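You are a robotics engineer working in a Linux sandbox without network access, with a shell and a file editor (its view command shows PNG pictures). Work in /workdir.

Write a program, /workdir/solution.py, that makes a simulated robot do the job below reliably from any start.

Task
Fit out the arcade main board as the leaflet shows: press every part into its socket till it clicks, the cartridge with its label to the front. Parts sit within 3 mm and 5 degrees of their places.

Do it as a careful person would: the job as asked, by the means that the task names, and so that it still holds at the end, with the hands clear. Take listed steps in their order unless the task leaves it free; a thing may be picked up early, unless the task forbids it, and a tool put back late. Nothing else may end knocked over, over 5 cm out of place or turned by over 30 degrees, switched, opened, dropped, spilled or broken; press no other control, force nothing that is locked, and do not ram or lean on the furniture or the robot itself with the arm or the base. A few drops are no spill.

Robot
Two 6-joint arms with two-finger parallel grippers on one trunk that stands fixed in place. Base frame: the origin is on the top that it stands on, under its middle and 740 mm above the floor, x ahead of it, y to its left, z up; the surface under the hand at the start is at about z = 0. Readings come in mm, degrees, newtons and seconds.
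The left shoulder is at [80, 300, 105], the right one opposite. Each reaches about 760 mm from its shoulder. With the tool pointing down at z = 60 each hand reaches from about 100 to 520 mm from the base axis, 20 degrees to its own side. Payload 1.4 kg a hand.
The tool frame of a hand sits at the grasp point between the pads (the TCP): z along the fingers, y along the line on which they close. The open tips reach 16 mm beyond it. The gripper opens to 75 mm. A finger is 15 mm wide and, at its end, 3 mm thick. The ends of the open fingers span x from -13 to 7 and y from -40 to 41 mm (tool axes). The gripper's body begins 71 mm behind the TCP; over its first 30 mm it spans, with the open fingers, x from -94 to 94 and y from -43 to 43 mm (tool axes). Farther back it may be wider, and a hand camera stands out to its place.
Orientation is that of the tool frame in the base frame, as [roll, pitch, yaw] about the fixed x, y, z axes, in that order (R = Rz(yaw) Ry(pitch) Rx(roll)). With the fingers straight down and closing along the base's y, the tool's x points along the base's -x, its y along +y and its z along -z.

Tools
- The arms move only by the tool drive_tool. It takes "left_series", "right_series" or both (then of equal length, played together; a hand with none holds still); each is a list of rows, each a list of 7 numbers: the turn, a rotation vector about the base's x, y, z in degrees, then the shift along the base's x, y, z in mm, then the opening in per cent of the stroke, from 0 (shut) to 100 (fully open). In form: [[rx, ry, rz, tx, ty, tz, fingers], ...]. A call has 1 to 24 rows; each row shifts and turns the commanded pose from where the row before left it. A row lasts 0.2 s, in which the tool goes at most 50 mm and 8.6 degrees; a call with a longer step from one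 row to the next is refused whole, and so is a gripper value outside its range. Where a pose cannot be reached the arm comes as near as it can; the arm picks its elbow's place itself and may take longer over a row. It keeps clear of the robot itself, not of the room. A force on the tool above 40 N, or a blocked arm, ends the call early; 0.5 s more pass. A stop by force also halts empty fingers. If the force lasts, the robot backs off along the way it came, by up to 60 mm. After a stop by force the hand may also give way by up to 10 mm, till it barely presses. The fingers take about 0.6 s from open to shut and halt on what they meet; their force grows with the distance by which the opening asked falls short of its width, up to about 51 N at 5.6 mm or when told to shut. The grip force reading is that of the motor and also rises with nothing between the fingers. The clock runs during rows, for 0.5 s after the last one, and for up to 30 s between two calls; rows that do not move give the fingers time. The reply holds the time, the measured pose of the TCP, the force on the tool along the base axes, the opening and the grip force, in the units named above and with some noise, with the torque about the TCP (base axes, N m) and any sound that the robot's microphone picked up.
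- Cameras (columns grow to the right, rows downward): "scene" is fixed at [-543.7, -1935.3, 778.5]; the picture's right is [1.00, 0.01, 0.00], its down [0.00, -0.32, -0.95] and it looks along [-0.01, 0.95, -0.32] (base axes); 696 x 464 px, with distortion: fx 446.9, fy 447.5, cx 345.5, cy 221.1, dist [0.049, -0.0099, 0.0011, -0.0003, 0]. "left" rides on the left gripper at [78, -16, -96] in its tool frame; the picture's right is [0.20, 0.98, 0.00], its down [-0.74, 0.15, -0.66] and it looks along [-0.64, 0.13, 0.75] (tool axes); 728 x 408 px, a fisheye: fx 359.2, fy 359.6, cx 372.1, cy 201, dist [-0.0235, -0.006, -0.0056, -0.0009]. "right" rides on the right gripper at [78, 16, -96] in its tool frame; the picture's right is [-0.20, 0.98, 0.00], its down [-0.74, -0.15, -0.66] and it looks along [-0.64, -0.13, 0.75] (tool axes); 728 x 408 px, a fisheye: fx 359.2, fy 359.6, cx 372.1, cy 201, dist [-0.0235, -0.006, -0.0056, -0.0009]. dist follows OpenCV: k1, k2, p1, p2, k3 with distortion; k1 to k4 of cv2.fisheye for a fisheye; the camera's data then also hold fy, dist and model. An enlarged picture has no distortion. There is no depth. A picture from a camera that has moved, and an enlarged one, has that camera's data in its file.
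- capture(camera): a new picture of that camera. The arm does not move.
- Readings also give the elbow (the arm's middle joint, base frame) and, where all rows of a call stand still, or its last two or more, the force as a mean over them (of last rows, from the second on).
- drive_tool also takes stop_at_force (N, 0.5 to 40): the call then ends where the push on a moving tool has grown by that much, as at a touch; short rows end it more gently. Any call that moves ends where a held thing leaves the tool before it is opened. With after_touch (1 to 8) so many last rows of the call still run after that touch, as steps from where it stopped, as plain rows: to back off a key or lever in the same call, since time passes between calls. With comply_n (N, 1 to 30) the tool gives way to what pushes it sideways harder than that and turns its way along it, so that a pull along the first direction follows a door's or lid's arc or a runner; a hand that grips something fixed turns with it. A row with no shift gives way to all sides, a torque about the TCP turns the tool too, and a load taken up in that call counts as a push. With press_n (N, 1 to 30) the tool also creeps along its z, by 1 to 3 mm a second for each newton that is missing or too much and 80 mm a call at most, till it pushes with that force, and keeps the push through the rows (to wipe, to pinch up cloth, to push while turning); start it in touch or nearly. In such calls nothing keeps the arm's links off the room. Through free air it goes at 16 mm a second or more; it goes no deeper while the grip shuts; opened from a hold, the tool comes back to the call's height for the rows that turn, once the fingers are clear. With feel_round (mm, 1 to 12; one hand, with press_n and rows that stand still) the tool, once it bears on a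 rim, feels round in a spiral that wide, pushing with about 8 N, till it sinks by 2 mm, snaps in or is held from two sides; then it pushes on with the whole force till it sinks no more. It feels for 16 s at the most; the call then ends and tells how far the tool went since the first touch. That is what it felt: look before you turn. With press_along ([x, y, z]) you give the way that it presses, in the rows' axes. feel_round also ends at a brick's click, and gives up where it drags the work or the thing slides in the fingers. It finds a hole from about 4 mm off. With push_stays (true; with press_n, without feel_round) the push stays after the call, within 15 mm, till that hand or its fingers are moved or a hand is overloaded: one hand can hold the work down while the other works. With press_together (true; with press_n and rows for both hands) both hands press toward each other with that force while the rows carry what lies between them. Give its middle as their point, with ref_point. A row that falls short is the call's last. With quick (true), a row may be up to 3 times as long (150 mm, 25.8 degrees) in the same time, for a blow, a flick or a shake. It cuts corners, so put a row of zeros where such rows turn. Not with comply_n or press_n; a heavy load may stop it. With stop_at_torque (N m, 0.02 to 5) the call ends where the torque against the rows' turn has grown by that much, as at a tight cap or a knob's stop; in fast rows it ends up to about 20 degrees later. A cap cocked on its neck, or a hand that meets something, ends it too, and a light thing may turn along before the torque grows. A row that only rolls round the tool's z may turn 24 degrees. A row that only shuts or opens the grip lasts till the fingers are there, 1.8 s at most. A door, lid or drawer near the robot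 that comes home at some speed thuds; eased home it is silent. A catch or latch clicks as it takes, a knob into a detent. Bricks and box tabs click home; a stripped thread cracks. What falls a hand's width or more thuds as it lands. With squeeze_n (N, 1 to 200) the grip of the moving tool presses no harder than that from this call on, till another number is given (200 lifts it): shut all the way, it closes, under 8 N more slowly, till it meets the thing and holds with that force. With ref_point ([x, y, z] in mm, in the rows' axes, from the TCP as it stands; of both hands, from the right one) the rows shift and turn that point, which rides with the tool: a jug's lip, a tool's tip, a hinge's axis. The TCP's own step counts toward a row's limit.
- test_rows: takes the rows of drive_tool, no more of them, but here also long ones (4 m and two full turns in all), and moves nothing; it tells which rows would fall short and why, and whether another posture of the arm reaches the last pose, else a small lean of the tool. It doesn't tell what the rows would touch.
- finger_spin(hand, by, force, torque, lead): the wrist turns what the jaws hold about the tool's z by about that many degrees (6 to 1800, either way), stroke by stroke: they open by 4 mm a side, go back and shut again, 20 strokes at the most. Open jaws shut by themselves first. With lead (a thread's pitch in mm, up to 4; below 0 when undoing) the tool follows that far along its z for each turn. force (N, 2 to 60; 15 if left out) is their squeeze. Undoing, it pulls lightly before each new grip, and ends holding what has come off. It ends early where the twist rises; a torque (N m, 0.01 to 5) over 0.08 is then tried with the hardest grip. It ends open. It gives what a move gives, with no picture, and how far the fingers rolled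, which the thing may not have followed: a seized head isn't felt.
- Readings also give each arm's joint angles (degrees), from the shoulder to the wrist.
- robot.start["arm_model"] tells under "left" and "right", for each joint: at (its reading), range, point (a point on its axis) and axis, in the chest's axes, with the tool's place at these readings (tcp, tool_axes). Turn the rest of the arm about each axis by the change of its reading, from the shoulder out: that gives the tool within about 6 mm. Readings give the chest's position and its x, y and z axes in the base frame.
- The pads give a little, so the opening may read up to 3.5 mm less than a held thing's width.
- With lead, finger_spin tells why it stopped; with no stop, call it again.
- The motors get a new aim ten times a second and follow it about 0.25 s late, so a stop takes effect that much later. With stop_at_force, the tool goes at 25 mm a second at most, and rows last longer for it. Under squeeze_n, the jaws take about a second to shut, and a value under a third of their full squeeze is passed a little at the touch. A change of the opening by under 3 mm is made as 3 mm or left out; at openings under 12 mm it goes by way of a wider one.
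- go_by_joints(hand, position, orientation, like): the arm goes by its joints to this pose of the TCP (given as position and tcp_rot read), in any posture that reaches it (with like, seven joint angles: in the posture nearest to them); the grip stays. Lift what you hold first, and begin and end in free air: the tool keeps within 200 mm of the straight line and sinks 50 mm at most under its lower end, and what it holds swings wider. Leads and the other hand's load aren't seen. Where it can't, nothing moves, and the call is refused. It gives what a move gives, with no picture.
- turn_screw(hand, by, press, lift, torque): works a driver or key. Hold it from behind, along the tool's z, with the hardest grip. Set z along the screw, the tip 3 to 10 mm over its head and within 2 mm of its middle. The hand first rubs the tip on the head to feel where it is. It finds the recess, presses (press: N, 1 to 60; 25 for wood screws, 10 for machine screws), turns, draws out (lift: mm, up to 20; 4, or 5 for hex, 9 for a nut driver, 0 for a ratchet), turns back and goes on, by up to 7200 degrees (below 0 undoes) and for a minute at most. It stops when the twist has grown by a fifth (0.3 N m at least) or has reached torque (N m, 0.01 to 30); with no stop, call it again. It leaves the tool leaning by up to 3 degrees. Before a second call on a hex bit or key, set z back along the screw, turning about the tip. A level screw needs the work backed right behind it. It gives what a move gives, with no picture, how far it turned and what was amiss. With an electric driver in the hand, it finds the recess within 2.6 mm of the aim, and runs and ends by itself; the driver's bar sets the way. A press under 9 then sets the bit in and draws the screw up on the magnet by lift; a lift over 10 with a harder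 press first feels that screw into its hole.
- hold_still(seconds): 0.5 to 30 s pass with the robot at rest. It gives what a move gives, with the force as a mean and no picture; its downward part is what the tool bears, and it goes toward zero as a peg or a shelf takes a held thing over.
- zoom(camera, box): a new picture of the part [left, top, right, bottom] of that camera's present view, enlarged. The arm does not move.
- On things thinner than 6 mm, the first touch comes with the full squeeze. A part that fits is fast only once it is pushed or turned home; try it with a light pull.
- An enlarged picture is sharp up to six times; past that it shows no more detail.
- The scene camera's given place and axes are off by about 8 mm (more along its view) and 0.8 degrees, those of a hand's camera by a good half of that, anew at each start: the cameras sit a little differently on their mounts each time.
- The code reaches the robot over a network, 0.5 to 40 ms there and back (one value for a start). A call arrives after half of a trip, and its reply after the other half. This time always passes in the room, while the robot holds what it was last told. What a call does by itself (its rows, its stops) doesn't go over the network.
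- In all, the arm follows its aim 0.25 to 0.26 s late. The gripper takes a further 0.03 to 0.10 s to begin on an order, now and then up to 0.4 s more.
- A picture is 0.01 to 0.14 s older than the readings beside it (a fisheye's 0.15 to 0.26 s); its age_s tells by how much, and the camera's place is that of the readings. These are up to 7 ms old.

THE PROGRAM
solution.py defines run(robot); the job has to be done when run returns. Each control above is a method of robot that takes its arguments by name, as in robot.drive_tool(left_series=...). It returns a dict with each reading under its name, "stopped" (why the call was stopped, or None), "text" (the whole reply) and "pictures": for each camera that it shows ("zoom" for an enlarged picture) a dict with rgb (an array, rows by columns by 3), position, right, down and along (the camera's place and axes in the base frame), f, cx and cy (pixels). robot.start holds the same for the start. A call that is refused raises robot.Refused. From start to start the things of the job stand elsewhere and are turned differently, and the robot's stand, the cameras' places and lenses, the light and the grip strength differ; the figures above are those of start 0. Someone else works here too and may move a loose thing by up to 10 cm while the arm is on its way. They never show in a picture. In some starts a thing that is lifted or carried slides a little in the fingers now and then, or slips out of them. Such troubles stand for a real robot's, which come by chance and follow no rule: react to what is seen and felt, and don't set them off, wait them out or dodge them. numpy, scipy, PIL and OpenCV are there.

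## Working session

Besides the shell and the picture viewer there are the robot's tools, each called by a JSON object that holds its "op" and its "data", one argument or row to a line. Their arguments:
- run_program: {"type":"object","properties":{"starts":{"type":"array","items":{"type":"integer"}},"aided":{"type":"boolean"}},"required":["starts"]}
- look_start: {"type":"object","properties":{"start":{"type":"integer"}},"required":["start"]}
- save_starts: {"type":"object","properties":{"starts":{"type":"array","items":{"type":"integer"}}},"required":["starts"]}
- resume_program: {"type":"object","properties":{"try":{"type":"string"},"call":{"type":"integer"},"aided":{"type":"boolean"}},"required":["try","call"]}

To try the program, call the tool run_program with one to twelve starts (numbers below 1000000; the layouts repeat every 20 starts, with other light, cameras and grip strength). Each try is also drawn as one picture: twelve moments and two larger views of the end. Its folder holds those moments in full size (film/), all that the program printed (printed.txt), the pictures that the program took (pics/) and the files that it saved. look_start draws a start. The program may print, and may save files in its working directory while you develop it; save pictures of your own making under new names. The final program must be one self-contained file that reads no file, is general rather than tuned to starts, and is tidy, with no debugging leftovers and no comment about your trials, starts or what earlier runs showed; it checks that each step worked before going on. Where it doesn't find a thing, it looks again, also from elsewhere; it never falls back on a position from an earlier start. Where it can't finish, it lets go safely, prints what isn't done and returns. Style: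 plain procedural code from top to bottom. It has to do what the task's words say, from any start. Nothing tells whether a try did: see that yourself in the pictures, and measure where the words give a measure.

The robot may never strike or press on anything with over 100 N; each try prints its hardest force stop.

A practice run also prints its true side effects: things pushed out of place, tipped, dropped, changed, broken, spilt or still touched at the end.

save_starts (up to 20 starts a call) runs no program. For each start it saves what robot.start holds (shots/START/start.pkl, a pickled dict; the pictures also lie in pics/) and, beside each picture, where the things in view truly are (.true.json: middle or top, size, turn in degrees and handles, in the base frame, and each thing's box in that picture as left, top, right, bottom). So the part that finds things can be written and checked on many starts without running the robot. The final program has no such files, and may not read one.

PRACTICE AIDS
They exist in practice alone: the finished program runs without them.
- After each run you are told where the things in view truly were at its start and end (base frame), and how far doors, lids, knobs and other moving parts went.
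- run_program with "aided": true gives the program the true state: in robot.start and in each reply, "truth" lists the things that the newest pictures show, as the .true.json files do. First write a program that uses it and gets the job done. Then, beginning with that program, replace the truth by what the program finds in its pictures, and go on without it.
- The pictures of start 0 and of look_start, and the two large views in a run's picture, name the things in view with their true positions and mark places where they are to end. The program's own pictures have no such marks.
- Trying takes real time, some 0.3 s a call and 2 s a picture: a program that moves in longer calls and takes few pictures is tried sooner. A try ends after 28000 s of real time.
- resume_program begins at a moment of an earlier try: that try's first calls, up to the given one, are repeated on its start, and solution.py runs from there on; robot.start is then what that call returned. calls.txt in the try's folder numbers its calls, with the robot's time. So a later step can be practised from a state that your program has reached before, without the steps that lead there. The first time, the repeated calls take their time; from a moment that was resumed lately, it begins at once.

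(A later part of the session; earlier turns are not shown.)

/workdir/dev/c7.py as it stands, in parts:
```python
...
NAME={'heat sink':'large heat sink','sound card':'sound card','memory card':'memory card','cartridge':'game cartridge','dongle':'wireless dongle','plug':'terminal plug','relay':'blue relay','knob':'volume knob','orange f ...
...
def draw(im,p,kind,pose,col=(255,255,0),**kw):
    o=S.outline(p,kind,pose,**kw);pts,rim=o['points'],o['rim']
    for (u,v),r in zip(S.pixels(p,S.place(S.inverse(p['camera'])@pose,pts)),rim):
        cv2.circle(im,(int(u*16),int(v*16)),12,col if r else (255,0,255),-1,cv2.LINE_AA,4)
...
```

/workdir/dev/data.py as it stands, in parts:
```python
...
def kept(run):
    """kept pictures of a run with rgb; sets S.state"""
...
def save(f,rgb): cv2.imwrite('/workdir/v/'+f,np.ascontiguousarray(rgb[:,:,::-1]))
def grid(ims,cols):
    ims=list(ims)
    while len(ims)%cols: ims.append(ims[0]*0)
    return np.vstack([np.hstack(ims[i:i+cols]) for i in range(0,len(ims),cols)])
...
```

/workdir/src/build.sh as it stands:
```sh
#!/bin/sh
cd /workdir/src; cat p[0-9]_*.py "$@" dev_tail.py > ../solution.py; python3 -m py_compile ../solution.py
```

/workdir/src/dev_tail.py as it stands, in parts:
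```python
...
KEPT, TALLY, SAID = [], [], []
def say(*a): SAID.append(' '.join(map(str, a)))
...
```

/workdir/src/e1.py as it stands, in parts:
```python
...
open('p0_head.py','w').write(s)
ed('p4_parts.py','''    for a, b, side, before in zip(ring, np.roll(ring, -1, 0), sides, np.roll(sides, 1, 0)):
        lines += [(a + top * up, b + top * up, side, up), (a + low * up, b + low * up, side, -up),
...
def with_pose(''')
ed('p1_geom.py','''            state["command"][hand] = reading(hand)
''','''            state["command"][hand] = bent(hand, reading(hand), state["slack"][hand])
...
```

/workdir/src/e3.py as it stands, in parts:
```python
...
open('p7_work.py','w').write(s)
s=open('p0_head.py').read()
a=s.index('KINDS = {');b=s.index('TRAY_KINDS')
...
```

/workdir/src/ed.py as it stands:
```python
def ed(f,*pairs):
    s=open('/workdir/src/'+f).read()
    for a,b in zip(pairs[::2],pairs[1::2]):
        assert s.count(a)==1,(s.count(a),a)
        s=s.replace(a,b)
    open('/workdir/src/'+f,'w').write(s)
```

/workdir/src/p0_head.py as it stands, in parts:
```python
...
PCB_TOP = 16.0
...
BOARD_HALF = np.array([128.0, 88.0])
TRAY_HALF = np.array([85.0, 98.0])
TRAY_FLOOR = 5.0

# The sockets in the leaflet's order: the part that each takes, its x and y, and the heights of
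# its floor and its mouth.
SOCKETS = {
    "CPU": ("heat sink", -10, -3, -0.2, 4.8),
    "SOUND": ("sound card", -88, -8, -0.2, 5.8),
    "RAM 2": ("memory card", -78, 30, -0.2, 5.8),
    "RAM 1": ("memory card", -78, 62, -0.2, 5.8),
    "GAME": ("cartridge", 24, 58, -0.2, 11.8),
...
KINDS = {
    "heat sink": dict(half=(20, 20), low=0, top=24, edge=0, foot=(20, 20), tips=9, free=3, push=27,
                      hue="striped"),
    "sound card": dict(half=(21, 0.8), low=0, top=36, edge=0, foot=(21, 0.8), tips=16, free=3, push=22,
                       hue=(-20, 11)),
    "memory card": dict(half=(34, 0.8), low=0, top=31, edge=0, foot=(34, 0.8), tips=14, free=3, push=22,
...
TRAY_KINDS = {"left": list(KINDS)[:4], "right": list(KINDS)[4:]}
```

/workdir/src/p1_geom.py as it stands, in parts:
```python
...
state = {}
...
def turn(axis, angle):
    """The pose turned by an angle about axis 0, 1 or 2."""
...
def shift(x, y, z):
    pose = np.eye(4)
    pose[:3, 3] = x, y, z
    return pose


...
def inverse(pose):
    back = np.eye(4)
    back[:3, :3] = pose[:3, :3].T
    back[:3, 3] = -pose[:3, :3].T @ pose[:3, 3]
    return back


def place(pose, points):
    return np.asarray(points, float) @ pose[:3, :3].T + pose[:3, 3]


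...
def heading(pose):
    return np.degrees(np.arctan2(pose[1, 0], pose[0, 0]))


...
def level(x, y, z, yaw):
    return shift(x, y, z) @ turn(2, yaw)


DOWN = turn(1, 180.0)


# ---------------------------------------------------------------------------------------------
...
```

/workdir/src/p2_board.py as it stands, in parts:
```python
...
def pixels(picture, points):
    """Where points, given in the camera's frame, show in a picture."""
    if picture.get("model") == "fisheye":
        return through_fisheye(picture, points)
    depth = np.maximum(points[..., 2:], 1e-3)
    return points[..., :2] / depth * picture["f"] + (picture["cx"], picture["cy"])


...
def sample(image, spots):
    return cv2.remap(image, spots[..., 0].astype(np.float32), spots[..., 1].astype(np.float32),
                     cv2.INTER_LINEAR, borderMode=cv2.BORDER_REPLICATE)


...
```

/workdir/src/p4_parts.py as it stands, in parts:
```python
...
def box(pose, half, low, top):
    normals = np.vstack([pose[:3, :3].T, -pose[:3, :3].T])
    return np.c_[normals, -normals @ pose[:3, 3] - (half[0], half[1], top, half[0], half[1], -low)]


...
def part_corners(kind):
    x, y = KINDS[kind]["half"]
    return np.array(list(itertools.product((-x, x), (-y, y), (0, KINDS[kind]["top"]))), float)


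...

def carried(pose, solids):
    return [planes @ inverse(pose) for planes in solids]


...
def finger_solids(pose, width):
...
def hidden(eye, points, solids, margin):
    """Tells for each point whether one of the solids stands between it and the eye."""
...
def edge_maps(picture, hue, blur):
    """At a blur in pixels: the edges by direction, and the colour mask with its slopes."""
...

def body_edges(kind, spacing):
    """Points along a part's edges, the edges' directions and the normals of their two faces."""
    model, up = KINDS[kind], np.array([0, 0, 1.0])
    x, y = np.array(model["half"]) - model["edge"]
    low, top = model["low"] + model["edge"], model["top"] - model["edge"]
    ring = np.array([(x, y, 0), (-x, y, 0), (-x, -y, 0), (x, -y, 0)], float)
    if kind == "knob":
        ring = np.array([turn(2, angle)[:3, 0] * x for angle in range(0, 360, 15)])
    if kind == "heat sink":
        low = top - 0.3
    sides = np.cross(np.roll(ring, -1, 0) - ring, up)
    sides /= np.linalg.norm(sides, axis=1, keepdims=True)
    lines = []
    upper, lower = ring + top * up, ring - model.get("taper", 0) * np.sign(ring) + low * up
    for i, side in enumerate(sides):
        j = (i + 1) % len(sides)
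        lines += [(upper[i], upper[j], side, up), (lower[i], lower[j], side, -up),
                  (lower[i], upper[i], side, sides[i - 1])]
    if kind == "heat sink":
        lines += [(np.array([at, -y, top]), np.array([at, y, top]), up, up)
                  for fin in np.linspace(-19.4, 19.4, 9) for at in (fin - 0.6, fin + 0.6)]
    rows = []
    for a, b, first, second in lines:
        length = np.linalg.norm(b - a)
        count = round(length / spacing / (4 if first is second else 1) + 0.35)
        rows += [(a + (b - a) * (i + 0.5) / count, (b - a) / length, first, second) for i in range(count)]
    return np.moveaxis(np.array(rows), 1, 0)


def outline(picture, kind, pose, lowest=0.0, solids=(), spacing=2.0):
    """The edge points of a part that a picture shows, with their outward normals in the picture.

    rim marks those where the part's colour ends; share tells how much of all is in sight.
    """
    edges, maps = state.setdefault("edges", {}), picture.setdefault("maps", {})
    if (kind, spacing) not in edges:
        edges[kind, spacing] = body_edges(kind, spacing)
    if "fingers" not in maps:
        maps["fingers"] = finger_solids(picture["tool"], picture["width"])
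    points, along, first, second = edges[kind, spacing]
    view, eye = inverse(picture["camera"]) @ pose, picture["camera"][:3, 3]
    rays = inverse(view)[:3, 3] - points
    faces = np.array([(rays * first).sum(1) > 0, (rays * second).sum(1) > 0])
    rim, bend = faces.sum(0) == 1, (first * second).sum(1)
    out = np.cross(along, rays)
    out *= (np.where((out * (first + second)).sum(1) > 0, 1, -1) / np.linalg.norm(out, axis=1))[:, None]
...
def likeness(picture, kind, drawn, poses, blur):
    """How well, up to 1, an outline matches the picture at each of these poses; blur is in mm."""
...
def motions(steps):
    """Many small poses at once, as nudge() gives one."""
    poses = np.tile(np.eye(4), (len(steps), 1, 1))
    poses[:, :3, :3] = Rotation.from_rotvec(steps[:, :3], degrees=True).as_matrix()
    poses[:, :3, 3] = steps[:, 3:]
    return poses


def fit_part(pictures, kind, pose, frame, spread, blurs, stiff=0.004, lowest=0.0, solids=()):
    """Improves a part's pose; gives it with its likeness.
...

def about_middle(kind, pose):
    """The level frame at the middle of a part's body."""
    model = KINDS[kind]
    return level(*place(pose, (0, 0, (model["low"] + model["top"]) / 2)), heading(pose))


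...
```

View /workdir/v/a.png

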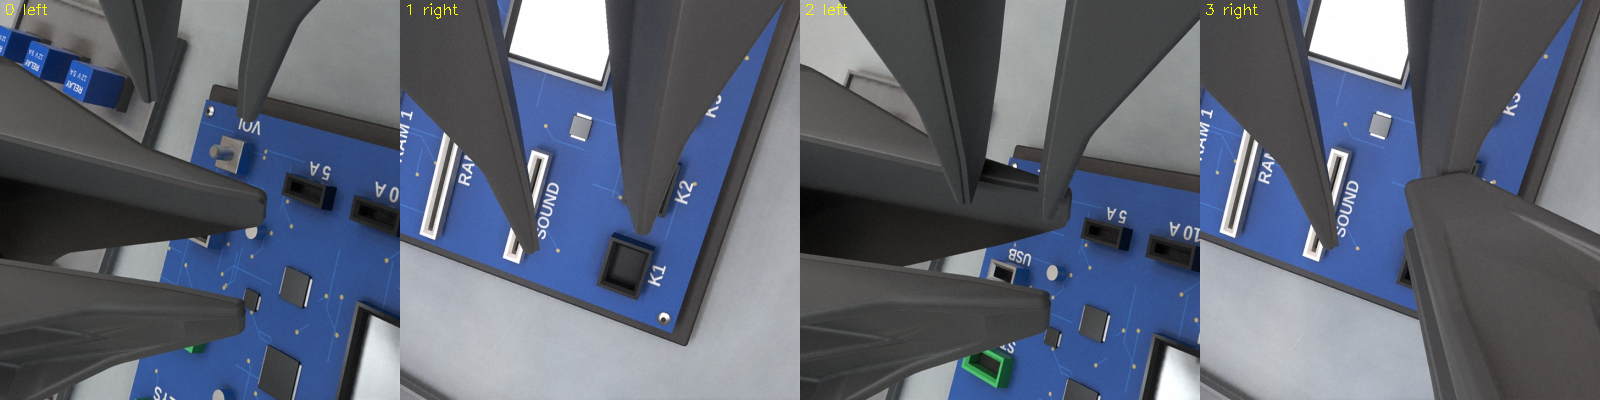

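View /workdir/shots/4/pics/000_scene.png

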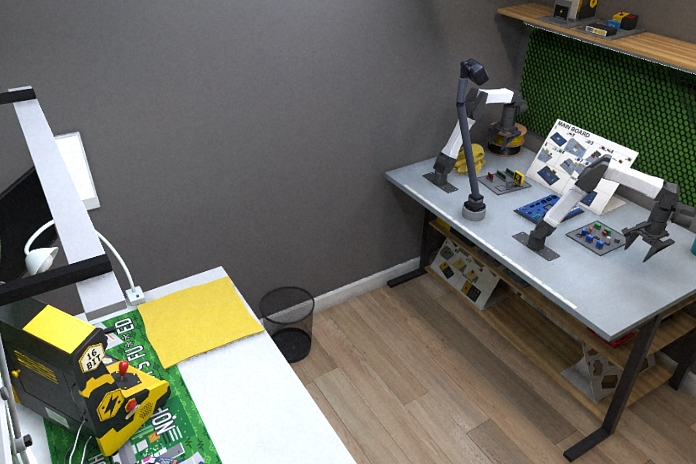

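```bash
cd /workdir/dev; python3 - <<'EOF'
from data import *
K,L=kept('025_start57')
V=[k for k in K if k['tag']=='tray']
print(len(V),[ (k['hand'],k['middle'].round()) for k in V])
save('a.png',grid([V[i]['rgb'][::-1,::-1][130:] for i in (0,3,6,9)],2))
for i in (2,5,8,11):
    print(i,[(t['name'][:12],t.get('centre'),t.get('yaw'),t.get('size')) for t in V[i]['truth']][:1])
T={}
for k in V:
    for t in k['truth'] or []: T[t['name'],tuple(t['centre'])]=t
for t in T.values(): print({k:v for k,v in t.items() if k!='box'})
EOF
```

```text
12 [('right', array([ 298., -299.,   10.])), ('right', array([ 298., -299.,   10.])), ('right', array([ 298., -299.,   10.])), ('right', array([ 298., -209.,   10.])), ('right', array([ 298., -209.,   10.])), ('right', array([ 298., -209.,   10.])), ('left', array([313., 242.,  10.])), ('left', array([313., 242.,  10.])), ('left', array([313., 242.,  10.])), ('left', array([313., 152.,  10.])), ('left', array([313., 152.,  10.])), ('left', array([313., 152.,  10.]))]
2 [('arcade main ', [312.0, -39.0, 16.0], -84.0, [256.0, 176.0, 32.0])]
5 [('arcade main ', [312.0, -39.0, 16.0], -84.0, [256.0, 176.0, 32.0])]
8 [('arcade main ', [312.0, -39.0, 16.0], -84.0, [256.0, 176.0, 32.0])]
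11 [('arcade main ', [312.0, -39.0, 16.0], -84.0, [256.0, 176.0, 32.0])]
{'name': 'arcade main board', 'centre': [312.0, -39.0, 16.0], 'size': [256.0, 176.0, 32.0], 'yaw': -84.0, 'tilt': 0, 'foot_top_z': [0.0, 33.0]}
{'name': 'volume knob', 'centre': [240.0, -313.0, 14.0], 'size': [20.0, 20.0, 18.0], 'yaw': -18.0, 'tilt': 0, 'foot_top_z': [5.0, 23.0]}
{'name': 'large heat sink', 'centre': [278.0, 204.0, 17.0], 'size': [40.0, 40.0, 24.0], 'yaw': -94.0, 'tilt': 0, 'foot_top_z': [5.0, 29.0]}
{'name': 'memory card', 'centre': [394.0, 274.0, 21.0], 'size': [68.0, 4.0, 31.0], 'yaw': -94.0, 'tilt': 0, 'foot_top_z': [5.0, 36.0]}
{'name': 'memory card', 'centre': [338.0, 278.0, 21.0], 'size': [68.0, 4.0, 31.0], 'yaw': -94.0, 'tilt': 0, 'foot_top_z': [5.0, 36.0]}
{'name': 'sound card', 'centre': [279.0, 288.0, 23.0], 'size': [42.0, 4.0, 36.0], 'yaw': -94.0, 'tilt': 0, 'foot_top_z': [5.0, 41.0]}
{'name': 'blue relay', 'centre': [349.0, -237.0, 14.0], 'size': [22.0, 18.0, 29.0], 'yaw': -27.0, 'tilt': 90, 'foot_top_z': [5.0, 23.0]}
{'name': 'blue relay', 'centre': [246.0, -198.0, 14.0], 'size': [22.0, 18.0, 29.0], 'yaw': -72.0, 'tilt': 90, 'foot_top_z': [0.0, 27.0]}
{'name': 'blue relay', 'centre': [351.0, -279.0, 20.0], 'size': [22.0, 18.0, 29.0], 'yaw': -15.0, 'tilt': 180, 'foot_top_z': [5.0, 34.0]}
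{'name': 'red fuse', 'centre': [280.0, -267.0, 8.0], 'size': [20.0, 6.0, 21.0], 'yaw': 32.0, 'tilt': 87, 'foot_top_z': [4.0, 12.0]}
{'name': 'orange fuse', 'centre': [396.0, -184.0, 3.0], 'size': [20.0, 6.0, 21.0], 'yaw': 124.0, 'tilt': 87, 'foot_top_z': [-1.0, 7.0]}
{'name': 'terminal plug', 'centre': [302.0, -318.0, 13.0], 'size': [24.0, 14.0, 23.0], 'yaw': -29.0, 'tilt': 61, 'foot_top_z': [2.0, 25.0]}
{'name': 'terminal plug', 'centre': [334.0, -343.0, 12.0], 'size': [24.0, 14.0, 23.0], 'yaw': -165.0, 'tilt': 90, 'foot_top_z': [5.0, 19.0]}
{'name': 'wireless dongle', 'centre': [442.0, -162.0, 4.0], 'size': [17.0, 8.0, 35.0], 'yaw': 8.0, 'tilt': 90, 'foot_top_z': [0.0, 8.0]}
{'name': 'game cartridge', 'centre': [367.0, 195.0, 36.0], 'size': [56.0, 12.0, 62.0], 'yaw': -94.0, 'tilt': 0, 'foot_top_z': [5.0, 67.0]}
{'name': 'component tray', 'centre': [321.0, -295.0, 7.0], 'size': [170.0, 196.0, 14.0], 'yaw': -90.0, 'tilt': 0, 'foot_top_z': [0.0, 14.0]}
{'name': 'yellow t-shirt', 'centre': [299.0, 467.0, 32.0], 'corners': [[182.0, 420.0, 8.0], [255.0, 368.0, 2.0], [399.0, 538.0, 4.0], [350.0, 568.0, 4.0]], 'top_z': 111.0, 'own_corners': [[295.0, 546.0, 1.0], [303.0, 474.0, 1.0], [201.0, 418.0, 1.0], [376.0, 522.0, 1.0]], 'lies_open': 0.2, 'neck': [277.0, 383.0, 5.0]}
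{'name': 'large heat sink', 'centre': [255.0, 110.0, 12.0], 'size': [40.0, 40.0, 24.0], 'yaw': -103.0, 'tilt': 0, 'foot_top_z': [0.0, 24.0]}
{'name': 'memory card', 'centre': [326.0, 118.0, 2.0], 'size': [68.0, 4.0, 31.0], 'yaw': -155.0, 'tilt': 90, 'foot_top_z': [0.0, 4.0]}
{'name': 'memory card', 'centre': [319.0, 229.0, 8.0], 'size': [68.0, 4.0, 31.0], 'yaw': -59.0, 'tilt': 80, 'foot_top_z': [4.0, 13.0]}
{'name': 'sound card', 'centre': [203.0, 239.0, 2.0], 'size': [42.0, 4.0, 36.0], 'yaw': -95.0, 'tilt': 90, 'foot_top_z': [0.0, 4.0]}
{'name': 'game cartridge', 'centre': [420.0, 109.0, 6.0], 'size': [56.0, 12.0, 62.0], 'yaw': -6.0, 'tilt': 90, 'foot_top_z': [0.0, 12.0]}
{'name': 'card tray', 'centre': [326.0, 243.0, 7.0], 'size': [170.0, 196.0, 14.0], 'yaw': -94.0, 'tilt': 0, 'foot_top_z': [0.0, 14.0]}
```

View /workdir/v/a.png

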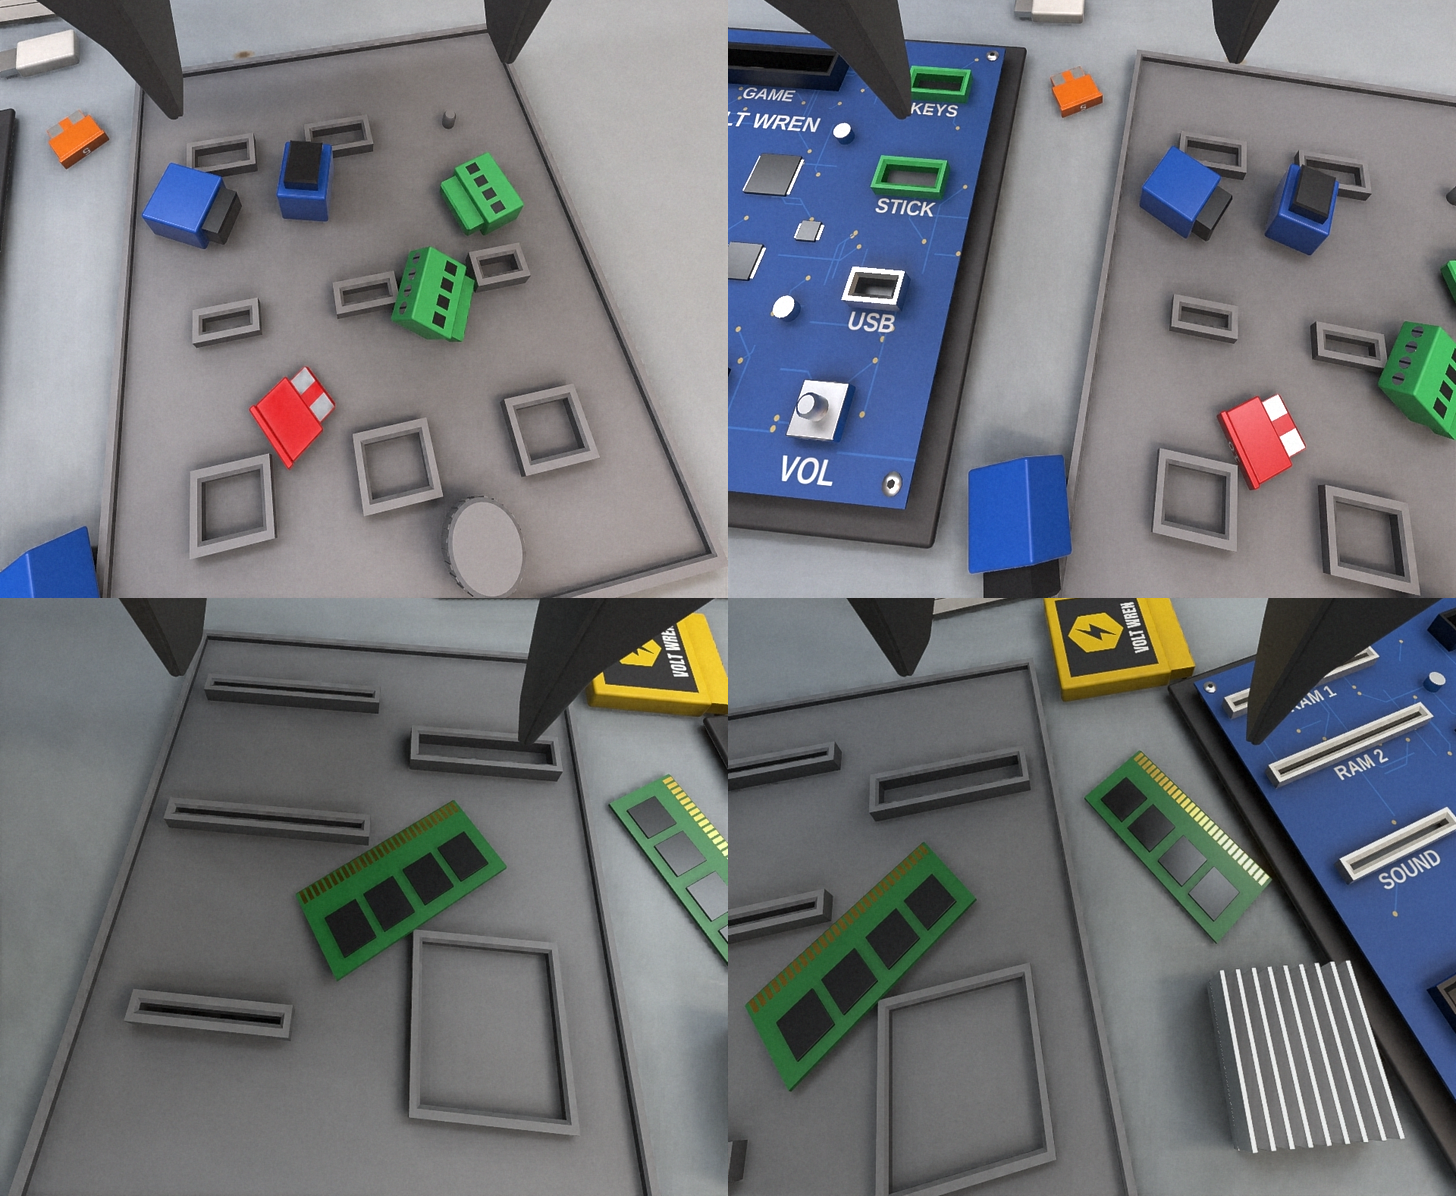

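```bash
cd /workdir/src; mkdir -p ../bak; cp -r /workdir/src ../bak/src_0930; cat > e4.py <<'EOF'
from ed import ed
ed('p0_head.py','''TRAY_FLOOR = 5.0
''','''TRAY_FLOOR = 5.0
# The nests in the trays, by the socket whose part each holds; axes as the board's.
NESTS = {
    "left": {"CPU": (42, -45), "SOUND": (-42, -50), "RAM 2": (-36, 10), "RAM 1": (-36, 66), "GAME": (45, 45)},
    "right": {"USB": (48, -12), "KEYS": (-48, 50), "STICK": (0, 50), "K1": (-48, -60), "K2": (0, -60),
              "K3": (48, -60), "VOL": (48, 50), "5 A": (-48, -12), "10 A": (0, -12)},
}
''')
ed('p4_parts.py','''def carried(pose, solids):''','''def tray_solids(side):
    """The rim and the nests of a tray, in the base frame."""
    solids = []
    for sign in (1, -1):
        solids.append(box(shift(sign * (TRAY_HALF[0] - 1.5), 0, 0), (1.5, TRAY_HALF[1]), 0, 9))
        solids.append(box(shift(0, sign * (TRAY_HALF[1] - 1.5), 0), (TRAY_HALF[0], 1.5), 0, 9))
    for name, (x, y) in NESTS[side].items():
        kind, _, _, floor, mouth = SOCKETS[name]
        outside = (3, 3) if kind == "knob" else np.add(KINDS[kind]["foot"], 3.5)
        solids.append(box(shift(x, y, TRAY_FLOOR), outside, 0, min(mouth - floor, 9)))
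    return carried(state["trays"][side], solids)


def floor_at(point):
    """The height of the tray, the board or the bench under a point."""
    floors = [(tray, TRAY_HALF, TRAY_FLOOR) for tray in state["trays"].values()]
    for pose, half, height in floors + [(state["board"], BOARD_HALF, PCB_TOP)]:
        if np.all(np.abs(place(inverse(pose), (*point[:2], 0))[:2]) < half):
            return height
    return 0.0


def carried(pose, solids):''',
'''def body_edges(kind, spacing):
    """Points along a part's edges, the edges' directions and the normals of their two faces."""
    model, up = KINDS[kind], np.array([0, 0, 1.0])
    x, y = np.array(model["half"]) - model["edge"]
    low, top = model["low"] + model["edge"], model["top"] - model["edge"]
    ring = np.array([(x, y, 0), (-x, y, 0), (-x, -y, 0), (x, -y, 0)], float)
    if kind == "knob":
        ring = np.array([turn(2, angle)[:3, 0] * x for angle in range(0, 360, 15)])
    if kind == "heat sink":
        low = top - 0.3
    sides = np.cross(np.roll(ring, -1, 0) - ring, up)
    sides /= np.linalg.norm(sides, axis=1, keepdims=True)
    lines = []
    upper, lower = ring + top * up, ring - model.get("taper", 0) * np.sign(ring) + low * up
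    for i, side in enumerate(sides):
        j = (i + 1) % len(sides)
        lines += [(upper[i], upper[j], side, up), (lower[i], lower[j], side, -up),
                  (lower[i], upper[i], side, sides[i - 1])]
    if kind == "heat sink":
        lines += [(np.array([at, -y, top]), np.array([at, y, top]), up, up)
                  for fin in np.linspace(-19.4, 19.4, 9) for at in (fin - 0.6, fin + 0.6)]
    rows = []
    for a, b, first, second in lines:
        length = np.linalg.norm(b - a)
        count = round(length / spacing / (4 if first is second else 1) + 0.35)
        rows += [(a + (b - a) * (i + 0.5) / count, (b - a) / length, first, second) for i in range(count)]
    return np.moveaxis(np.array(rows), 1, 0)
''','''def prism_lines(x, y, low, top, corners=4, taper=0.0):
    """The edges of a box, or with more corners of a round post: two ends and two faces' normals."""
    ring = np.array([(x, y, 0), (-x, y, 0), (-x, -y, 0), (x, -y, 0)], float)
    if corners > 4:
        ring = np.array([turn(2, 360 * i / corners)[:3, 0] * x for i in range(corners)])
    sides = np.cross(np.roll(ring, -1, 0) - ring, UP)
    sides /= np.linalg.norm(sides, axis=1, keepdims=True)
    upper, lower = ring + top * UP, ring - taper * np.sign(ring) + low * UP
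    lines = []
    for i, side in enumerate(sides):
        j = (i + 1) % corners
        lines += [(upper[i], upper[j], side, UP), (lower[i], lower[j], side, -UP),
                  (lower[i], upper[i], side, sides[i - 1])]
    return lines


def along_lines(lines, spacing):
    """Points along edges, the edges' directions and the normals of their two faces."""
    rows = []
    for a, b, first, second in np.array(lines, float):
        length = np.linalg.norm(b - a)
        count = round(length / spacing / (4 if first @ second == 1 else 1) + 0.35)
        rows += [(a + (b - a) * (i + 0.5) / count, (b - a) / length, first, second) for i in range(count)]
    return np.moveaxis(np.array(rows), 1, 0)


def body_edges(kind, spacing):
    model = KINDS[kind]
    x, y = np.array(model["half"]) - model["edge"]
    low, top = model["low"] + model["edge"], model["top"] - model["edge"]
    if kind == "heat sink":
        fins = [((at, -y, top), (at, y, top), UP, UP)
                for fin in np.linspace(-19.4, 19.4, 9) for at in (fin - 0.6, fin + 0.6)]
        return along_lines(prism_lines(x, y, top - 0.3, top) + fins, spacing)
    return along_lines(prism_lines(x, y, low, top, 24 if kind == "knob" else 4, model.get("taper", 0)), spacing)


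def foot_edges(kind):
    """The edges that tell a part's foot from its top: a card's contacts, the knob's hole, a stub."""
    (x, y), low = KINDS[kind]["foot"], KINDS[kind]["low"]
    if "card" in kind:
        lines = [((at, side * y, 1), (at, side * y, 4), (0, side, 0), (0, side, 0))
                 for at in np.arange(3 - x, x - 3, 0.7) for side in (1, -1)]
    elif kind == "knob":
        lines = [(a, b, -UP, -UP) for a, b, _, face in prism_lines(3.2, 3.2, 0, 1, 16) if face[2] < 0]
    else:
        lines = [line for line in prism_lines(x, y, 0, low) if line[3][2] < 1]
    return along_lines(lines, 0.7)
''',
'''    edges, maps = state.setdefault("edges", {}), picture.setdefault("maps", {})
    if (kind, spacing) not in edges:
        edges[kind, spacing] = body_edges(kind, spacing)
''','''    edges, maps = state.setdefault("edges", {}), picture.setdefault("maps", {})
    if (kind, spacing) not in edges:
        edges[kind, spacing] = body_edges(kind, spacing)
''')
ed('p1_geom.py','''DOWN = turn(1, 180.0)
''','''DOWN = turn(1, 180.0)
UP = np.array([0, 0, 1.0])
''')
s=open('p4_parts.py').read()
s=s[:s.index('def about_middle')]+'''def middle_of(kind):
    return np.array([0, 0, (KINDS[kind]["low"] + KINDS[kind]["top"]) / 2])


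def about_middle(kind, pose):
    """The level frame at the middle of a part's body."""
    return level(*place(pose, middle_of(kind)), heading(pose))


def underside(kind, pose):
    """The height of a part's lowest point."""
    model = KINDS[kind]
    if kind == "knob":
        return place(pose, [(0, 0, 0), (0, 0, model["top"])])[:, 2].min() - 10 * np.hypot(*pose[2, :2])
    corners = [(x * half[0], y * half[1], z) for x in (1, -1) for y in (1, -1) for half, z in
               ((model["foot"], 0), (model["half"], model["low"]), (model["half"], model["top"]))]
    return place(pose, corners)[:, 2].min()


def upright(pose):
    return pose[2, 2] > 0.94


def rests(kind):
    """The ways a part can rest on a floor, its middle over the origin; the upright one first."""
    ways = [np.eye(4), turn(0, 90), turn(0, 180), turn(1, 90)]
    ways = ways[:1 if kind == "heat sink" else 2 if "card" in kind or kind == "knob" else 4]
    return [shift(*-place(way, middle_of(kind))[:2], -underside(kind, way)) @ way for way in ways]


def search_parts(pictures, kind, tiles, ways):
    """Poses at which a part of this kind may rest on these tiles, with their likeness, the best first."""
    model, found = KINDS[kind], []
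    offsets = np.array(list(itertools.product(np.arange(-7, 8, 2.0), repeat=2)))
    slides = motions(np.c_[np.zeros((len(offsets), 3)), offsets, np.zeros(len(offsets))])
    masks = [cv2.dilate(edge_maps(picture, model["hue"], 4)[1][..., 2], np.ones((45, 45))) for picture in pictures]
    for rest in ways:
        tops = np.array(tiles) + (0, 0, place(rest, part_corners(kind))[:, 2].max() - 4)
        shade = [sample(mask, pixels(picture, place(inverse(picture["camera"]), tops))[None])[0]
                 for picture, mask in zip(pictures, masks)]
        yaws = [0] if kind == "knob" and upright(rest) else range(0, 180, 6 if model["half"][0] > 15 else 12)
        for tile in np.nonzero(np.sort(shade, 0)[-2:].mean(0) > (0.3 if kind != "knob" else 0.1))[0]:
            best = 0, None
            for yaw in yaws:
                pose = level(*tiles[tile], yaw) @ rest
                drawn = [outline(picture, kind, pose, sunk_in(kind, pose), spacing=4.0) for picture in pictures]
                shares = np.array([each["share"] for each in drawn])
                match = shares @ [likeness(picture, kind, each, slides @ pose, 1.3)
                                  for picture, each in zip(pictures, drawn)] / (0.3 + shares.sum())
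                if match.max() > best[0]:
                    best = match.max(), slides[match.argmax()] @ pose
            if best[0] > 0.15:
                found.append(best)
    fits, starts = [], []
    spread, blurs = ((1, 1, 4, 1, 1, 1), (1.0, 0.6)) if len(ways) == 1 else ((9, 9, 6, 2, 2, 2), (1.6, 1.0, 1.0, 0.6))
    for _, pose in sorted(found, key=lambda each: -each[0]):
        if len(fits) < 5 * len(ways) and all(
                apart(kind, pose, other) > 9 or np.abs(pose - other)[2, :3].max() > 0.5 for other in starts):
            starts.append(pose)
            fits.append(fit_part(pictures, kind, pose, about_middle(kind, pose), spread, blurs,
                                 lowest=sunk_in(kind, pose)))
    fits.sort(key=lambda each: -each[1])
    return [fit for i, fit in enumerate(fits) if all(apart(kind, fit[0], other) > 12 for other, _ in fits[:i])]


def apart(kind, pose, other):
    return np.linalg.norm(place(pose - other, middle_of(kind)))


def sunk_in(kind, pose):
    """How much of a part's outline a nest may hide from below."""
    return 6.0 if "card" in kind and upright(pose) else 0.0


def foot_signs(picture, kind, pose):
    """Above zero if the picture shows the part's foot where this pose has it, below if it doesn't."""
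    model, view = KINDS[kind], inverse(picture["camera"]) @ pose
    points, along, first, second = foot_edges(kind)
    eye = inverse(view)[:3, 3]
    spots = pixels(picture, place(view, points))
    shown = np.maximum(((eye - points) * first).sum(1), ((eye - points) * second).sum(1)) > 20
    shown &= (spots > 4).all(1) & (spots < len(picture["rgb"]) - 5).all(1)
    shown &= ~hidden(picture["camera"][:3, 3], place(pose, points), finger_solids(picture["tool"], picture["width"]), 1)
    if model["low"]:
        shown &= ~hidden(eye, points, [box(np.eye(4), model["half"], model["low"], model["top"])], 0.5)
    u, v = (pixels(picture, place(view, points + 0.1 * along)) - spots).T
    edges = sample(edge_maps(picture, model["hue"], 0.4 * picture["f"] / view[2, 3])[0], spots[None])[0]
    sharp = np.sqrt((edges * np.c_[v * v, -2 * u * v, u * u]).sum(1).clip(0) / (u * u + v * v + 1e-12))
    return (shown * (sharp - 0.3)).mean()


def foot_first(pictures, kind, pose):
    """Of the ways in which a part's body fills the same place, the one that its foot bears out."""
    model, middle, best = KINDS[kind], shift(*middle_of(kind)), (-9.0, None, 0.0)
    size = np.array([*model["half"], (model["top"] - model["low"]) / 2])
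    for axis, angle, spin in itertools.product((0, 1), (0, 90, 180, 270), (0, 90)):
        way = turn(axis, angle) @ turn(2, spin)
        if np.abs(np.abs(way[:3, :3] @ size) - size).max() > 3.1 or axis and angle % 180 == 0 or spin and kind == "knob":
            continue
        trial = pose @ middle @ way @ inverse(middle)
        trial, match = fit_part(pictures, kind, trial, about_middle(kind, trial), (3, 3, 3, 1, 1, 1), (1.0, 0.6, 0.4),
                                lowest=sunk_in(kind, trial))
        gap = underside(kind, trial) - floor_at(place(trial, middle_of(kind)))
        signs = np.mean([foot_signs(picture, kind, trial) for picture in pictures])
        score = match + signs - 0.03 * max(-gap - 2, 0) - 0.006 * max(gap - 2, 0)
        say("      way", axis, angle, spin, "match %.2f signs %.2f gap %.1f score %.2f" % (match, signs, gap, score), "tilt %.0f" % np.degrees(np.arccos(trial[2, 2])))  #D
        if score > best[0]:
            best = score, trial, match
    return best[1:]


def tiles_round(middle, half):
    """Points on the floor, 15 mm apart, over a rectangle about a level pose."""
    points = [place(middle, (x, y, 0)) for x in np.arange(-half[0], half[0] + 1, 15)
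              for y in np.arange(-half[1], half[1] + 1, 15)]
    return [(x, y, floor_at((x, y))) for x, y, _ in points]
'''
open('p4_parts.py','w').write(s)
EOF
python3 e4.py; ./build.sh; cat > ../dev/f1.py <<'EOF'
from data import *
from c7 import draw,NAME
import time
def test(V,kinds,middle,T,verbose=False):
    im=V[0]['rgb'].copy()
    for kind in kinds:
        t0=time.time();S.SAID.clear()
        tiles=[t for t in S.tiles_round(S.shift(*middle[:2],0),(105,105)) if np.hypot(t[0]-middle[0],t[1]-middle[1])<115]
        f=S.search_parts(V,kind,tiles,S.rests(kind));t1=time.time()
        print(kind,'%.1fs'%(t1-t0),[round(m,2) for _,m in f[:5]],'truth',[(t['centre'],t.get('tilt')) for t in T if t['name']==NAME[kind]])
        for pose,m in f[:3]:
            if m<0.35: continue
            S.SAID.clear();pose,m=S.foot_first(V,kind,pose)
            sc=sorted([float(l.split('score')[1].split()[0]) for l in S.SAID])[::-1]
            print('    ',S.place(pose,(0,0,S.KINDS[kind]['top']/2)).round(),'tilt %.0f m %.2f'%(np.degrees(np.arccos(pose[2,2])),m),'scores',sc[:3])
            if verbose: print('\n'.join(S.SAID))
            draw(im,V[0],kind,pose)
            for u,v in S.pixels(V[0],S.place(S.inverse(V[0]['camera'])@pose,S.foot_edges(kind)[0])): cv2.circle(im,(int(u),int(v)),1,(0,255,255),-1)
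    return im[::-1,::-1][130:]
if __name__=='__main__':
    K,L=kept('025_start57')
    V=[k for k in K if k['tag']=='tray'];ims=[]
    for i in map(int,sys.argv[1:]):
        W=V[3*i:3*i+3];T={(t['name'],tuple(t['centre'])):t for k in W for t in k['truth']}.values()
        ims.append(test(W,S.TRAY_KINDS[W[0]['hand']],W[0]['middle'],T))
    save('a.png',grid(ims,2))
EOF
cd ../dev; python3 f1.py 0 1 2 3
```

```text
dongle 6.7s [np.float64(0.35), np.float64(0.33), np.float64(0.28), np.float64(0.28), np.float64(0.26)] truth [([442.0, -162.0, 4.0], 90)]
plug 3.7s [np.float64(0.6), np.float64(0.56)] truth [([302.0, -318.0, 13.0], 61), ([334.0, -343.0, 12.0], 90)]
     [ 316. -348.   13.] tilt 90 m 0.55 scores [0.77, 0.48, 0.44]
     [ 284. -322.   15.] tilt 65 m 0.57 scores [0.62, 0.55, 0.49]
relay 4.2s [np.float64(0.71), np.float64(0.6), np.float64(0.59), np.float64(0.26)] truth [([349.0, -237.0, 14.0], 90), ([246.0, -198.0, 14.0], 90), ([351.0, -279.0, 20.0], 180)]
     [ 229. -203.   14.] tilt 92 m 0.64 scores [0.69, 0.66, 0.64]
     [ 332. -284.   21.] tilt 180 m 0.57 scores [0.78, 0.55, 0.5]
     [ 331. -242.   15.] tilt 91 m 0.55 scores [0.7, 0.55, 0.53]
knob 6.3s [np.float64(0.54), np.float64(0.47), np.float64(0.43), np.float64(0.4), np.float64(0.35)] truth [([240.0, -313.0, 14.0], 0)]
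     [ 244. -298.    8.] tilt 97 m 0.51 scores [0.35, 0.29, 0.26]
     [ 244. -345.   11.] tilt 91 m 0.43 scores [0.5, 0.4, 0.34]
     [ 223. -316.   13.] tilt 15 m 0.40 scores [0.36, 0.24, 0.21]
orange fuse 0.5s [np.float64(0.56), np.float64(0.22)] truth [([396.0, -184.0, 3.0], 87)]
     [ 374. -191.   11.] tilt 160 m 0.53 scores [0.5, 0.29]
red fuse 1.5s [np.float64(0.59), np.float64(0.18)] truth [([280.0, -267.0, 8.0], 87)]
     [ 262. -271.    9.] tilt 80 m 0.55 scores [0.68, 0.5]
dongle 8.6s [np.float64(0.41), np.float64(0.41), np.float64(0.32), np.float64(0.32), np.float64(0.3)] truth [([442.0, -162.0, 4.0], 90)]
     [ 280. -133.   19.] tilt 90 m 0.45 scores [0.31, 0.23]
     [ 242. -143.   37.] tilt 168 m 0.42 scores [0.37, 0.28]
plug 4.4s [np.float64(0.7), np.float64(0.59), np.float64(0.53)] truth [([302.0, -318.0, 13.0], 61), ([334.0, -343.0, 12.0], 90)]
     [ 284. -321.   16.] tilt 64 m 0.65 scores [0.65, 0.63, 0.58]
     [ 360. -135.   24.] tilt 155 m 0.51 scores [0.39, 0.22, 0.22]
     [ 318. -139.   25.] tilt 164 m 0.51 scores [0.49, 0.24, 0.23]
relay 9.5s [np.float64(0.72), np.float64(0.62), np.float64(0.6), np.float64(0.46), np.float64(0.33)] truth [([349.0, -237.0, 14.0], 90), ([246.0, -198.0, 14.0], 90), ([351.0, -279.0, 20.0], 180)]
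     [ 229. -202.   15.] tilt 92 m 0.62 scores [0.65, 0.6, 0.6]
     [ 332. -241.   15.] tilt 83 m 0.57 scores [0.69, 0.55, 0.55]
     [ 333. -284.   20.] tilt 179 m 0.55 scores [0.73, 0.55, 0.49]
knob 5.5s [np.float64(0.43), np.float64(0.42), np.float64(0.35), np.float64(0.34), np.float64(0.32)] truth [([240.0, -313.0, 14.0], 0)]
     [ 246. -250.   11.] tilt 92 m 0.44 scores [0.48, 0.4, 0.39]
     [ 246. -296.   10.] tilt 86 m 0.40 scores [0.37, 0.35, 0.34]
orange fuse 1.7s [np.float64(0.59), np.float64(0.23), np.float64(0.21)] truth [([396.0, -184.0, 3.0], 87)]
     [ 379. -189.    4.] tilt 90 m 0.59 scores [0.63, 0.43]
red fuse 1.2s [np.float64(0.59), np.float64(0.26)] truth [([280.0, -267.0, 8.0], 87)]
     [ 263. -270.   11.] tilt 96 m 0.57 scores [0.62, 0.5]
heat sink 5.4s [np.float64(0.21), np.float64(0.21), np.float64(0.2), np.float64(0.19), np.float64(0.19)] truth [([255.0, 110.0, 12.0], 0)]
sound card 1.3s [np.float64(0.64), np.float64(0.41), np.float64(0.32), np.float64(0.31), np.float64(0.27)] truth [([203.0, 239.0, 2.0], 90)]
     [197. 238.   3.] tilt 90 m 0.63 scores [0.66, 0.63, 0.47]
     [197. 253.  21.] tilt 161 m 0.39 scores [0.39, 0.38, 0.37]
memory card 4.6s [np.float64(0.61), np.float64(0.47), np.float64(0.43), np.float64(0.41), np.float64(0.37)] truth [([326.0, 118.0, 2.0], 90), ([319.0, 229.0, 8.0], 80)]
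     [310. 227.   6.] tilt 63 m 0.53 scores [0.36, 0.26]
     [300. 222.   8.] tilt 177 m 0.42 scores [0.02, 0.01]
     [301. 242.   7.] tilt 63 m 0.36 scores [0.2, 0.13]
cartridge 10.7s [np.float64(0.27), np.float64(0.25), np.float64(0.25), np.float64(0.23), np.float64(0.23)] truth [([420.0, 109.0, 6.0], 90)]
heat sink 8.2s [np.float64(0.65), np.float64(0.38), np.float64(0.31), np.float64(0.28)] truth [([255.0, 110.0, 12.0], 0)]
     [248. 110.  11.] tilt 0 m 0.62 scores [0.63, 0.47, 0.37]
     [244.  99.  11.] tilt 176 m 0.48 scores [0.41, 0.41, 0.39]
sound card 0.3s [np.float64(0.28)] truth [([203.0, 239.0, 2.0], 90)]
memory card 5.9s [np.float64(0.63), np.float64(0.49), np.float64(0.49), np.float64(0.36), np.float64(0.35)] truth [([326.0, 118.0, 2.0], 90), ([319.0, 229.0, 8.0], 80)]
     [310. 229.   6.] tilt 68 m 0.55 scores [0.36, 0.31]
     [302. 243.   5.] tilt 68 m 0.45 scores [0.23, 0.21]
     [319. 118.   1.] tilt 86 m 0.50 scores [0.64, 0.39]
cartridge 14.1s [np.float64(0.62), np.float64(0.4), np.float64(0.37), np.float64(0.28), np.float64(0.28)] truth [([420.0, 109.0, 6.0], 90)]
     [413. 110.   6.] tilt 91 m 0.61 scores [0.74, 0.59, 0.42]
     [393. 125.  29.] tilt 86 m 0.37 scores [0.38, 0.34, 0.27]
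     [413. 124.   7.] tilt 88 m 0.39 scores [0.36, 0.31, 0.3]
```

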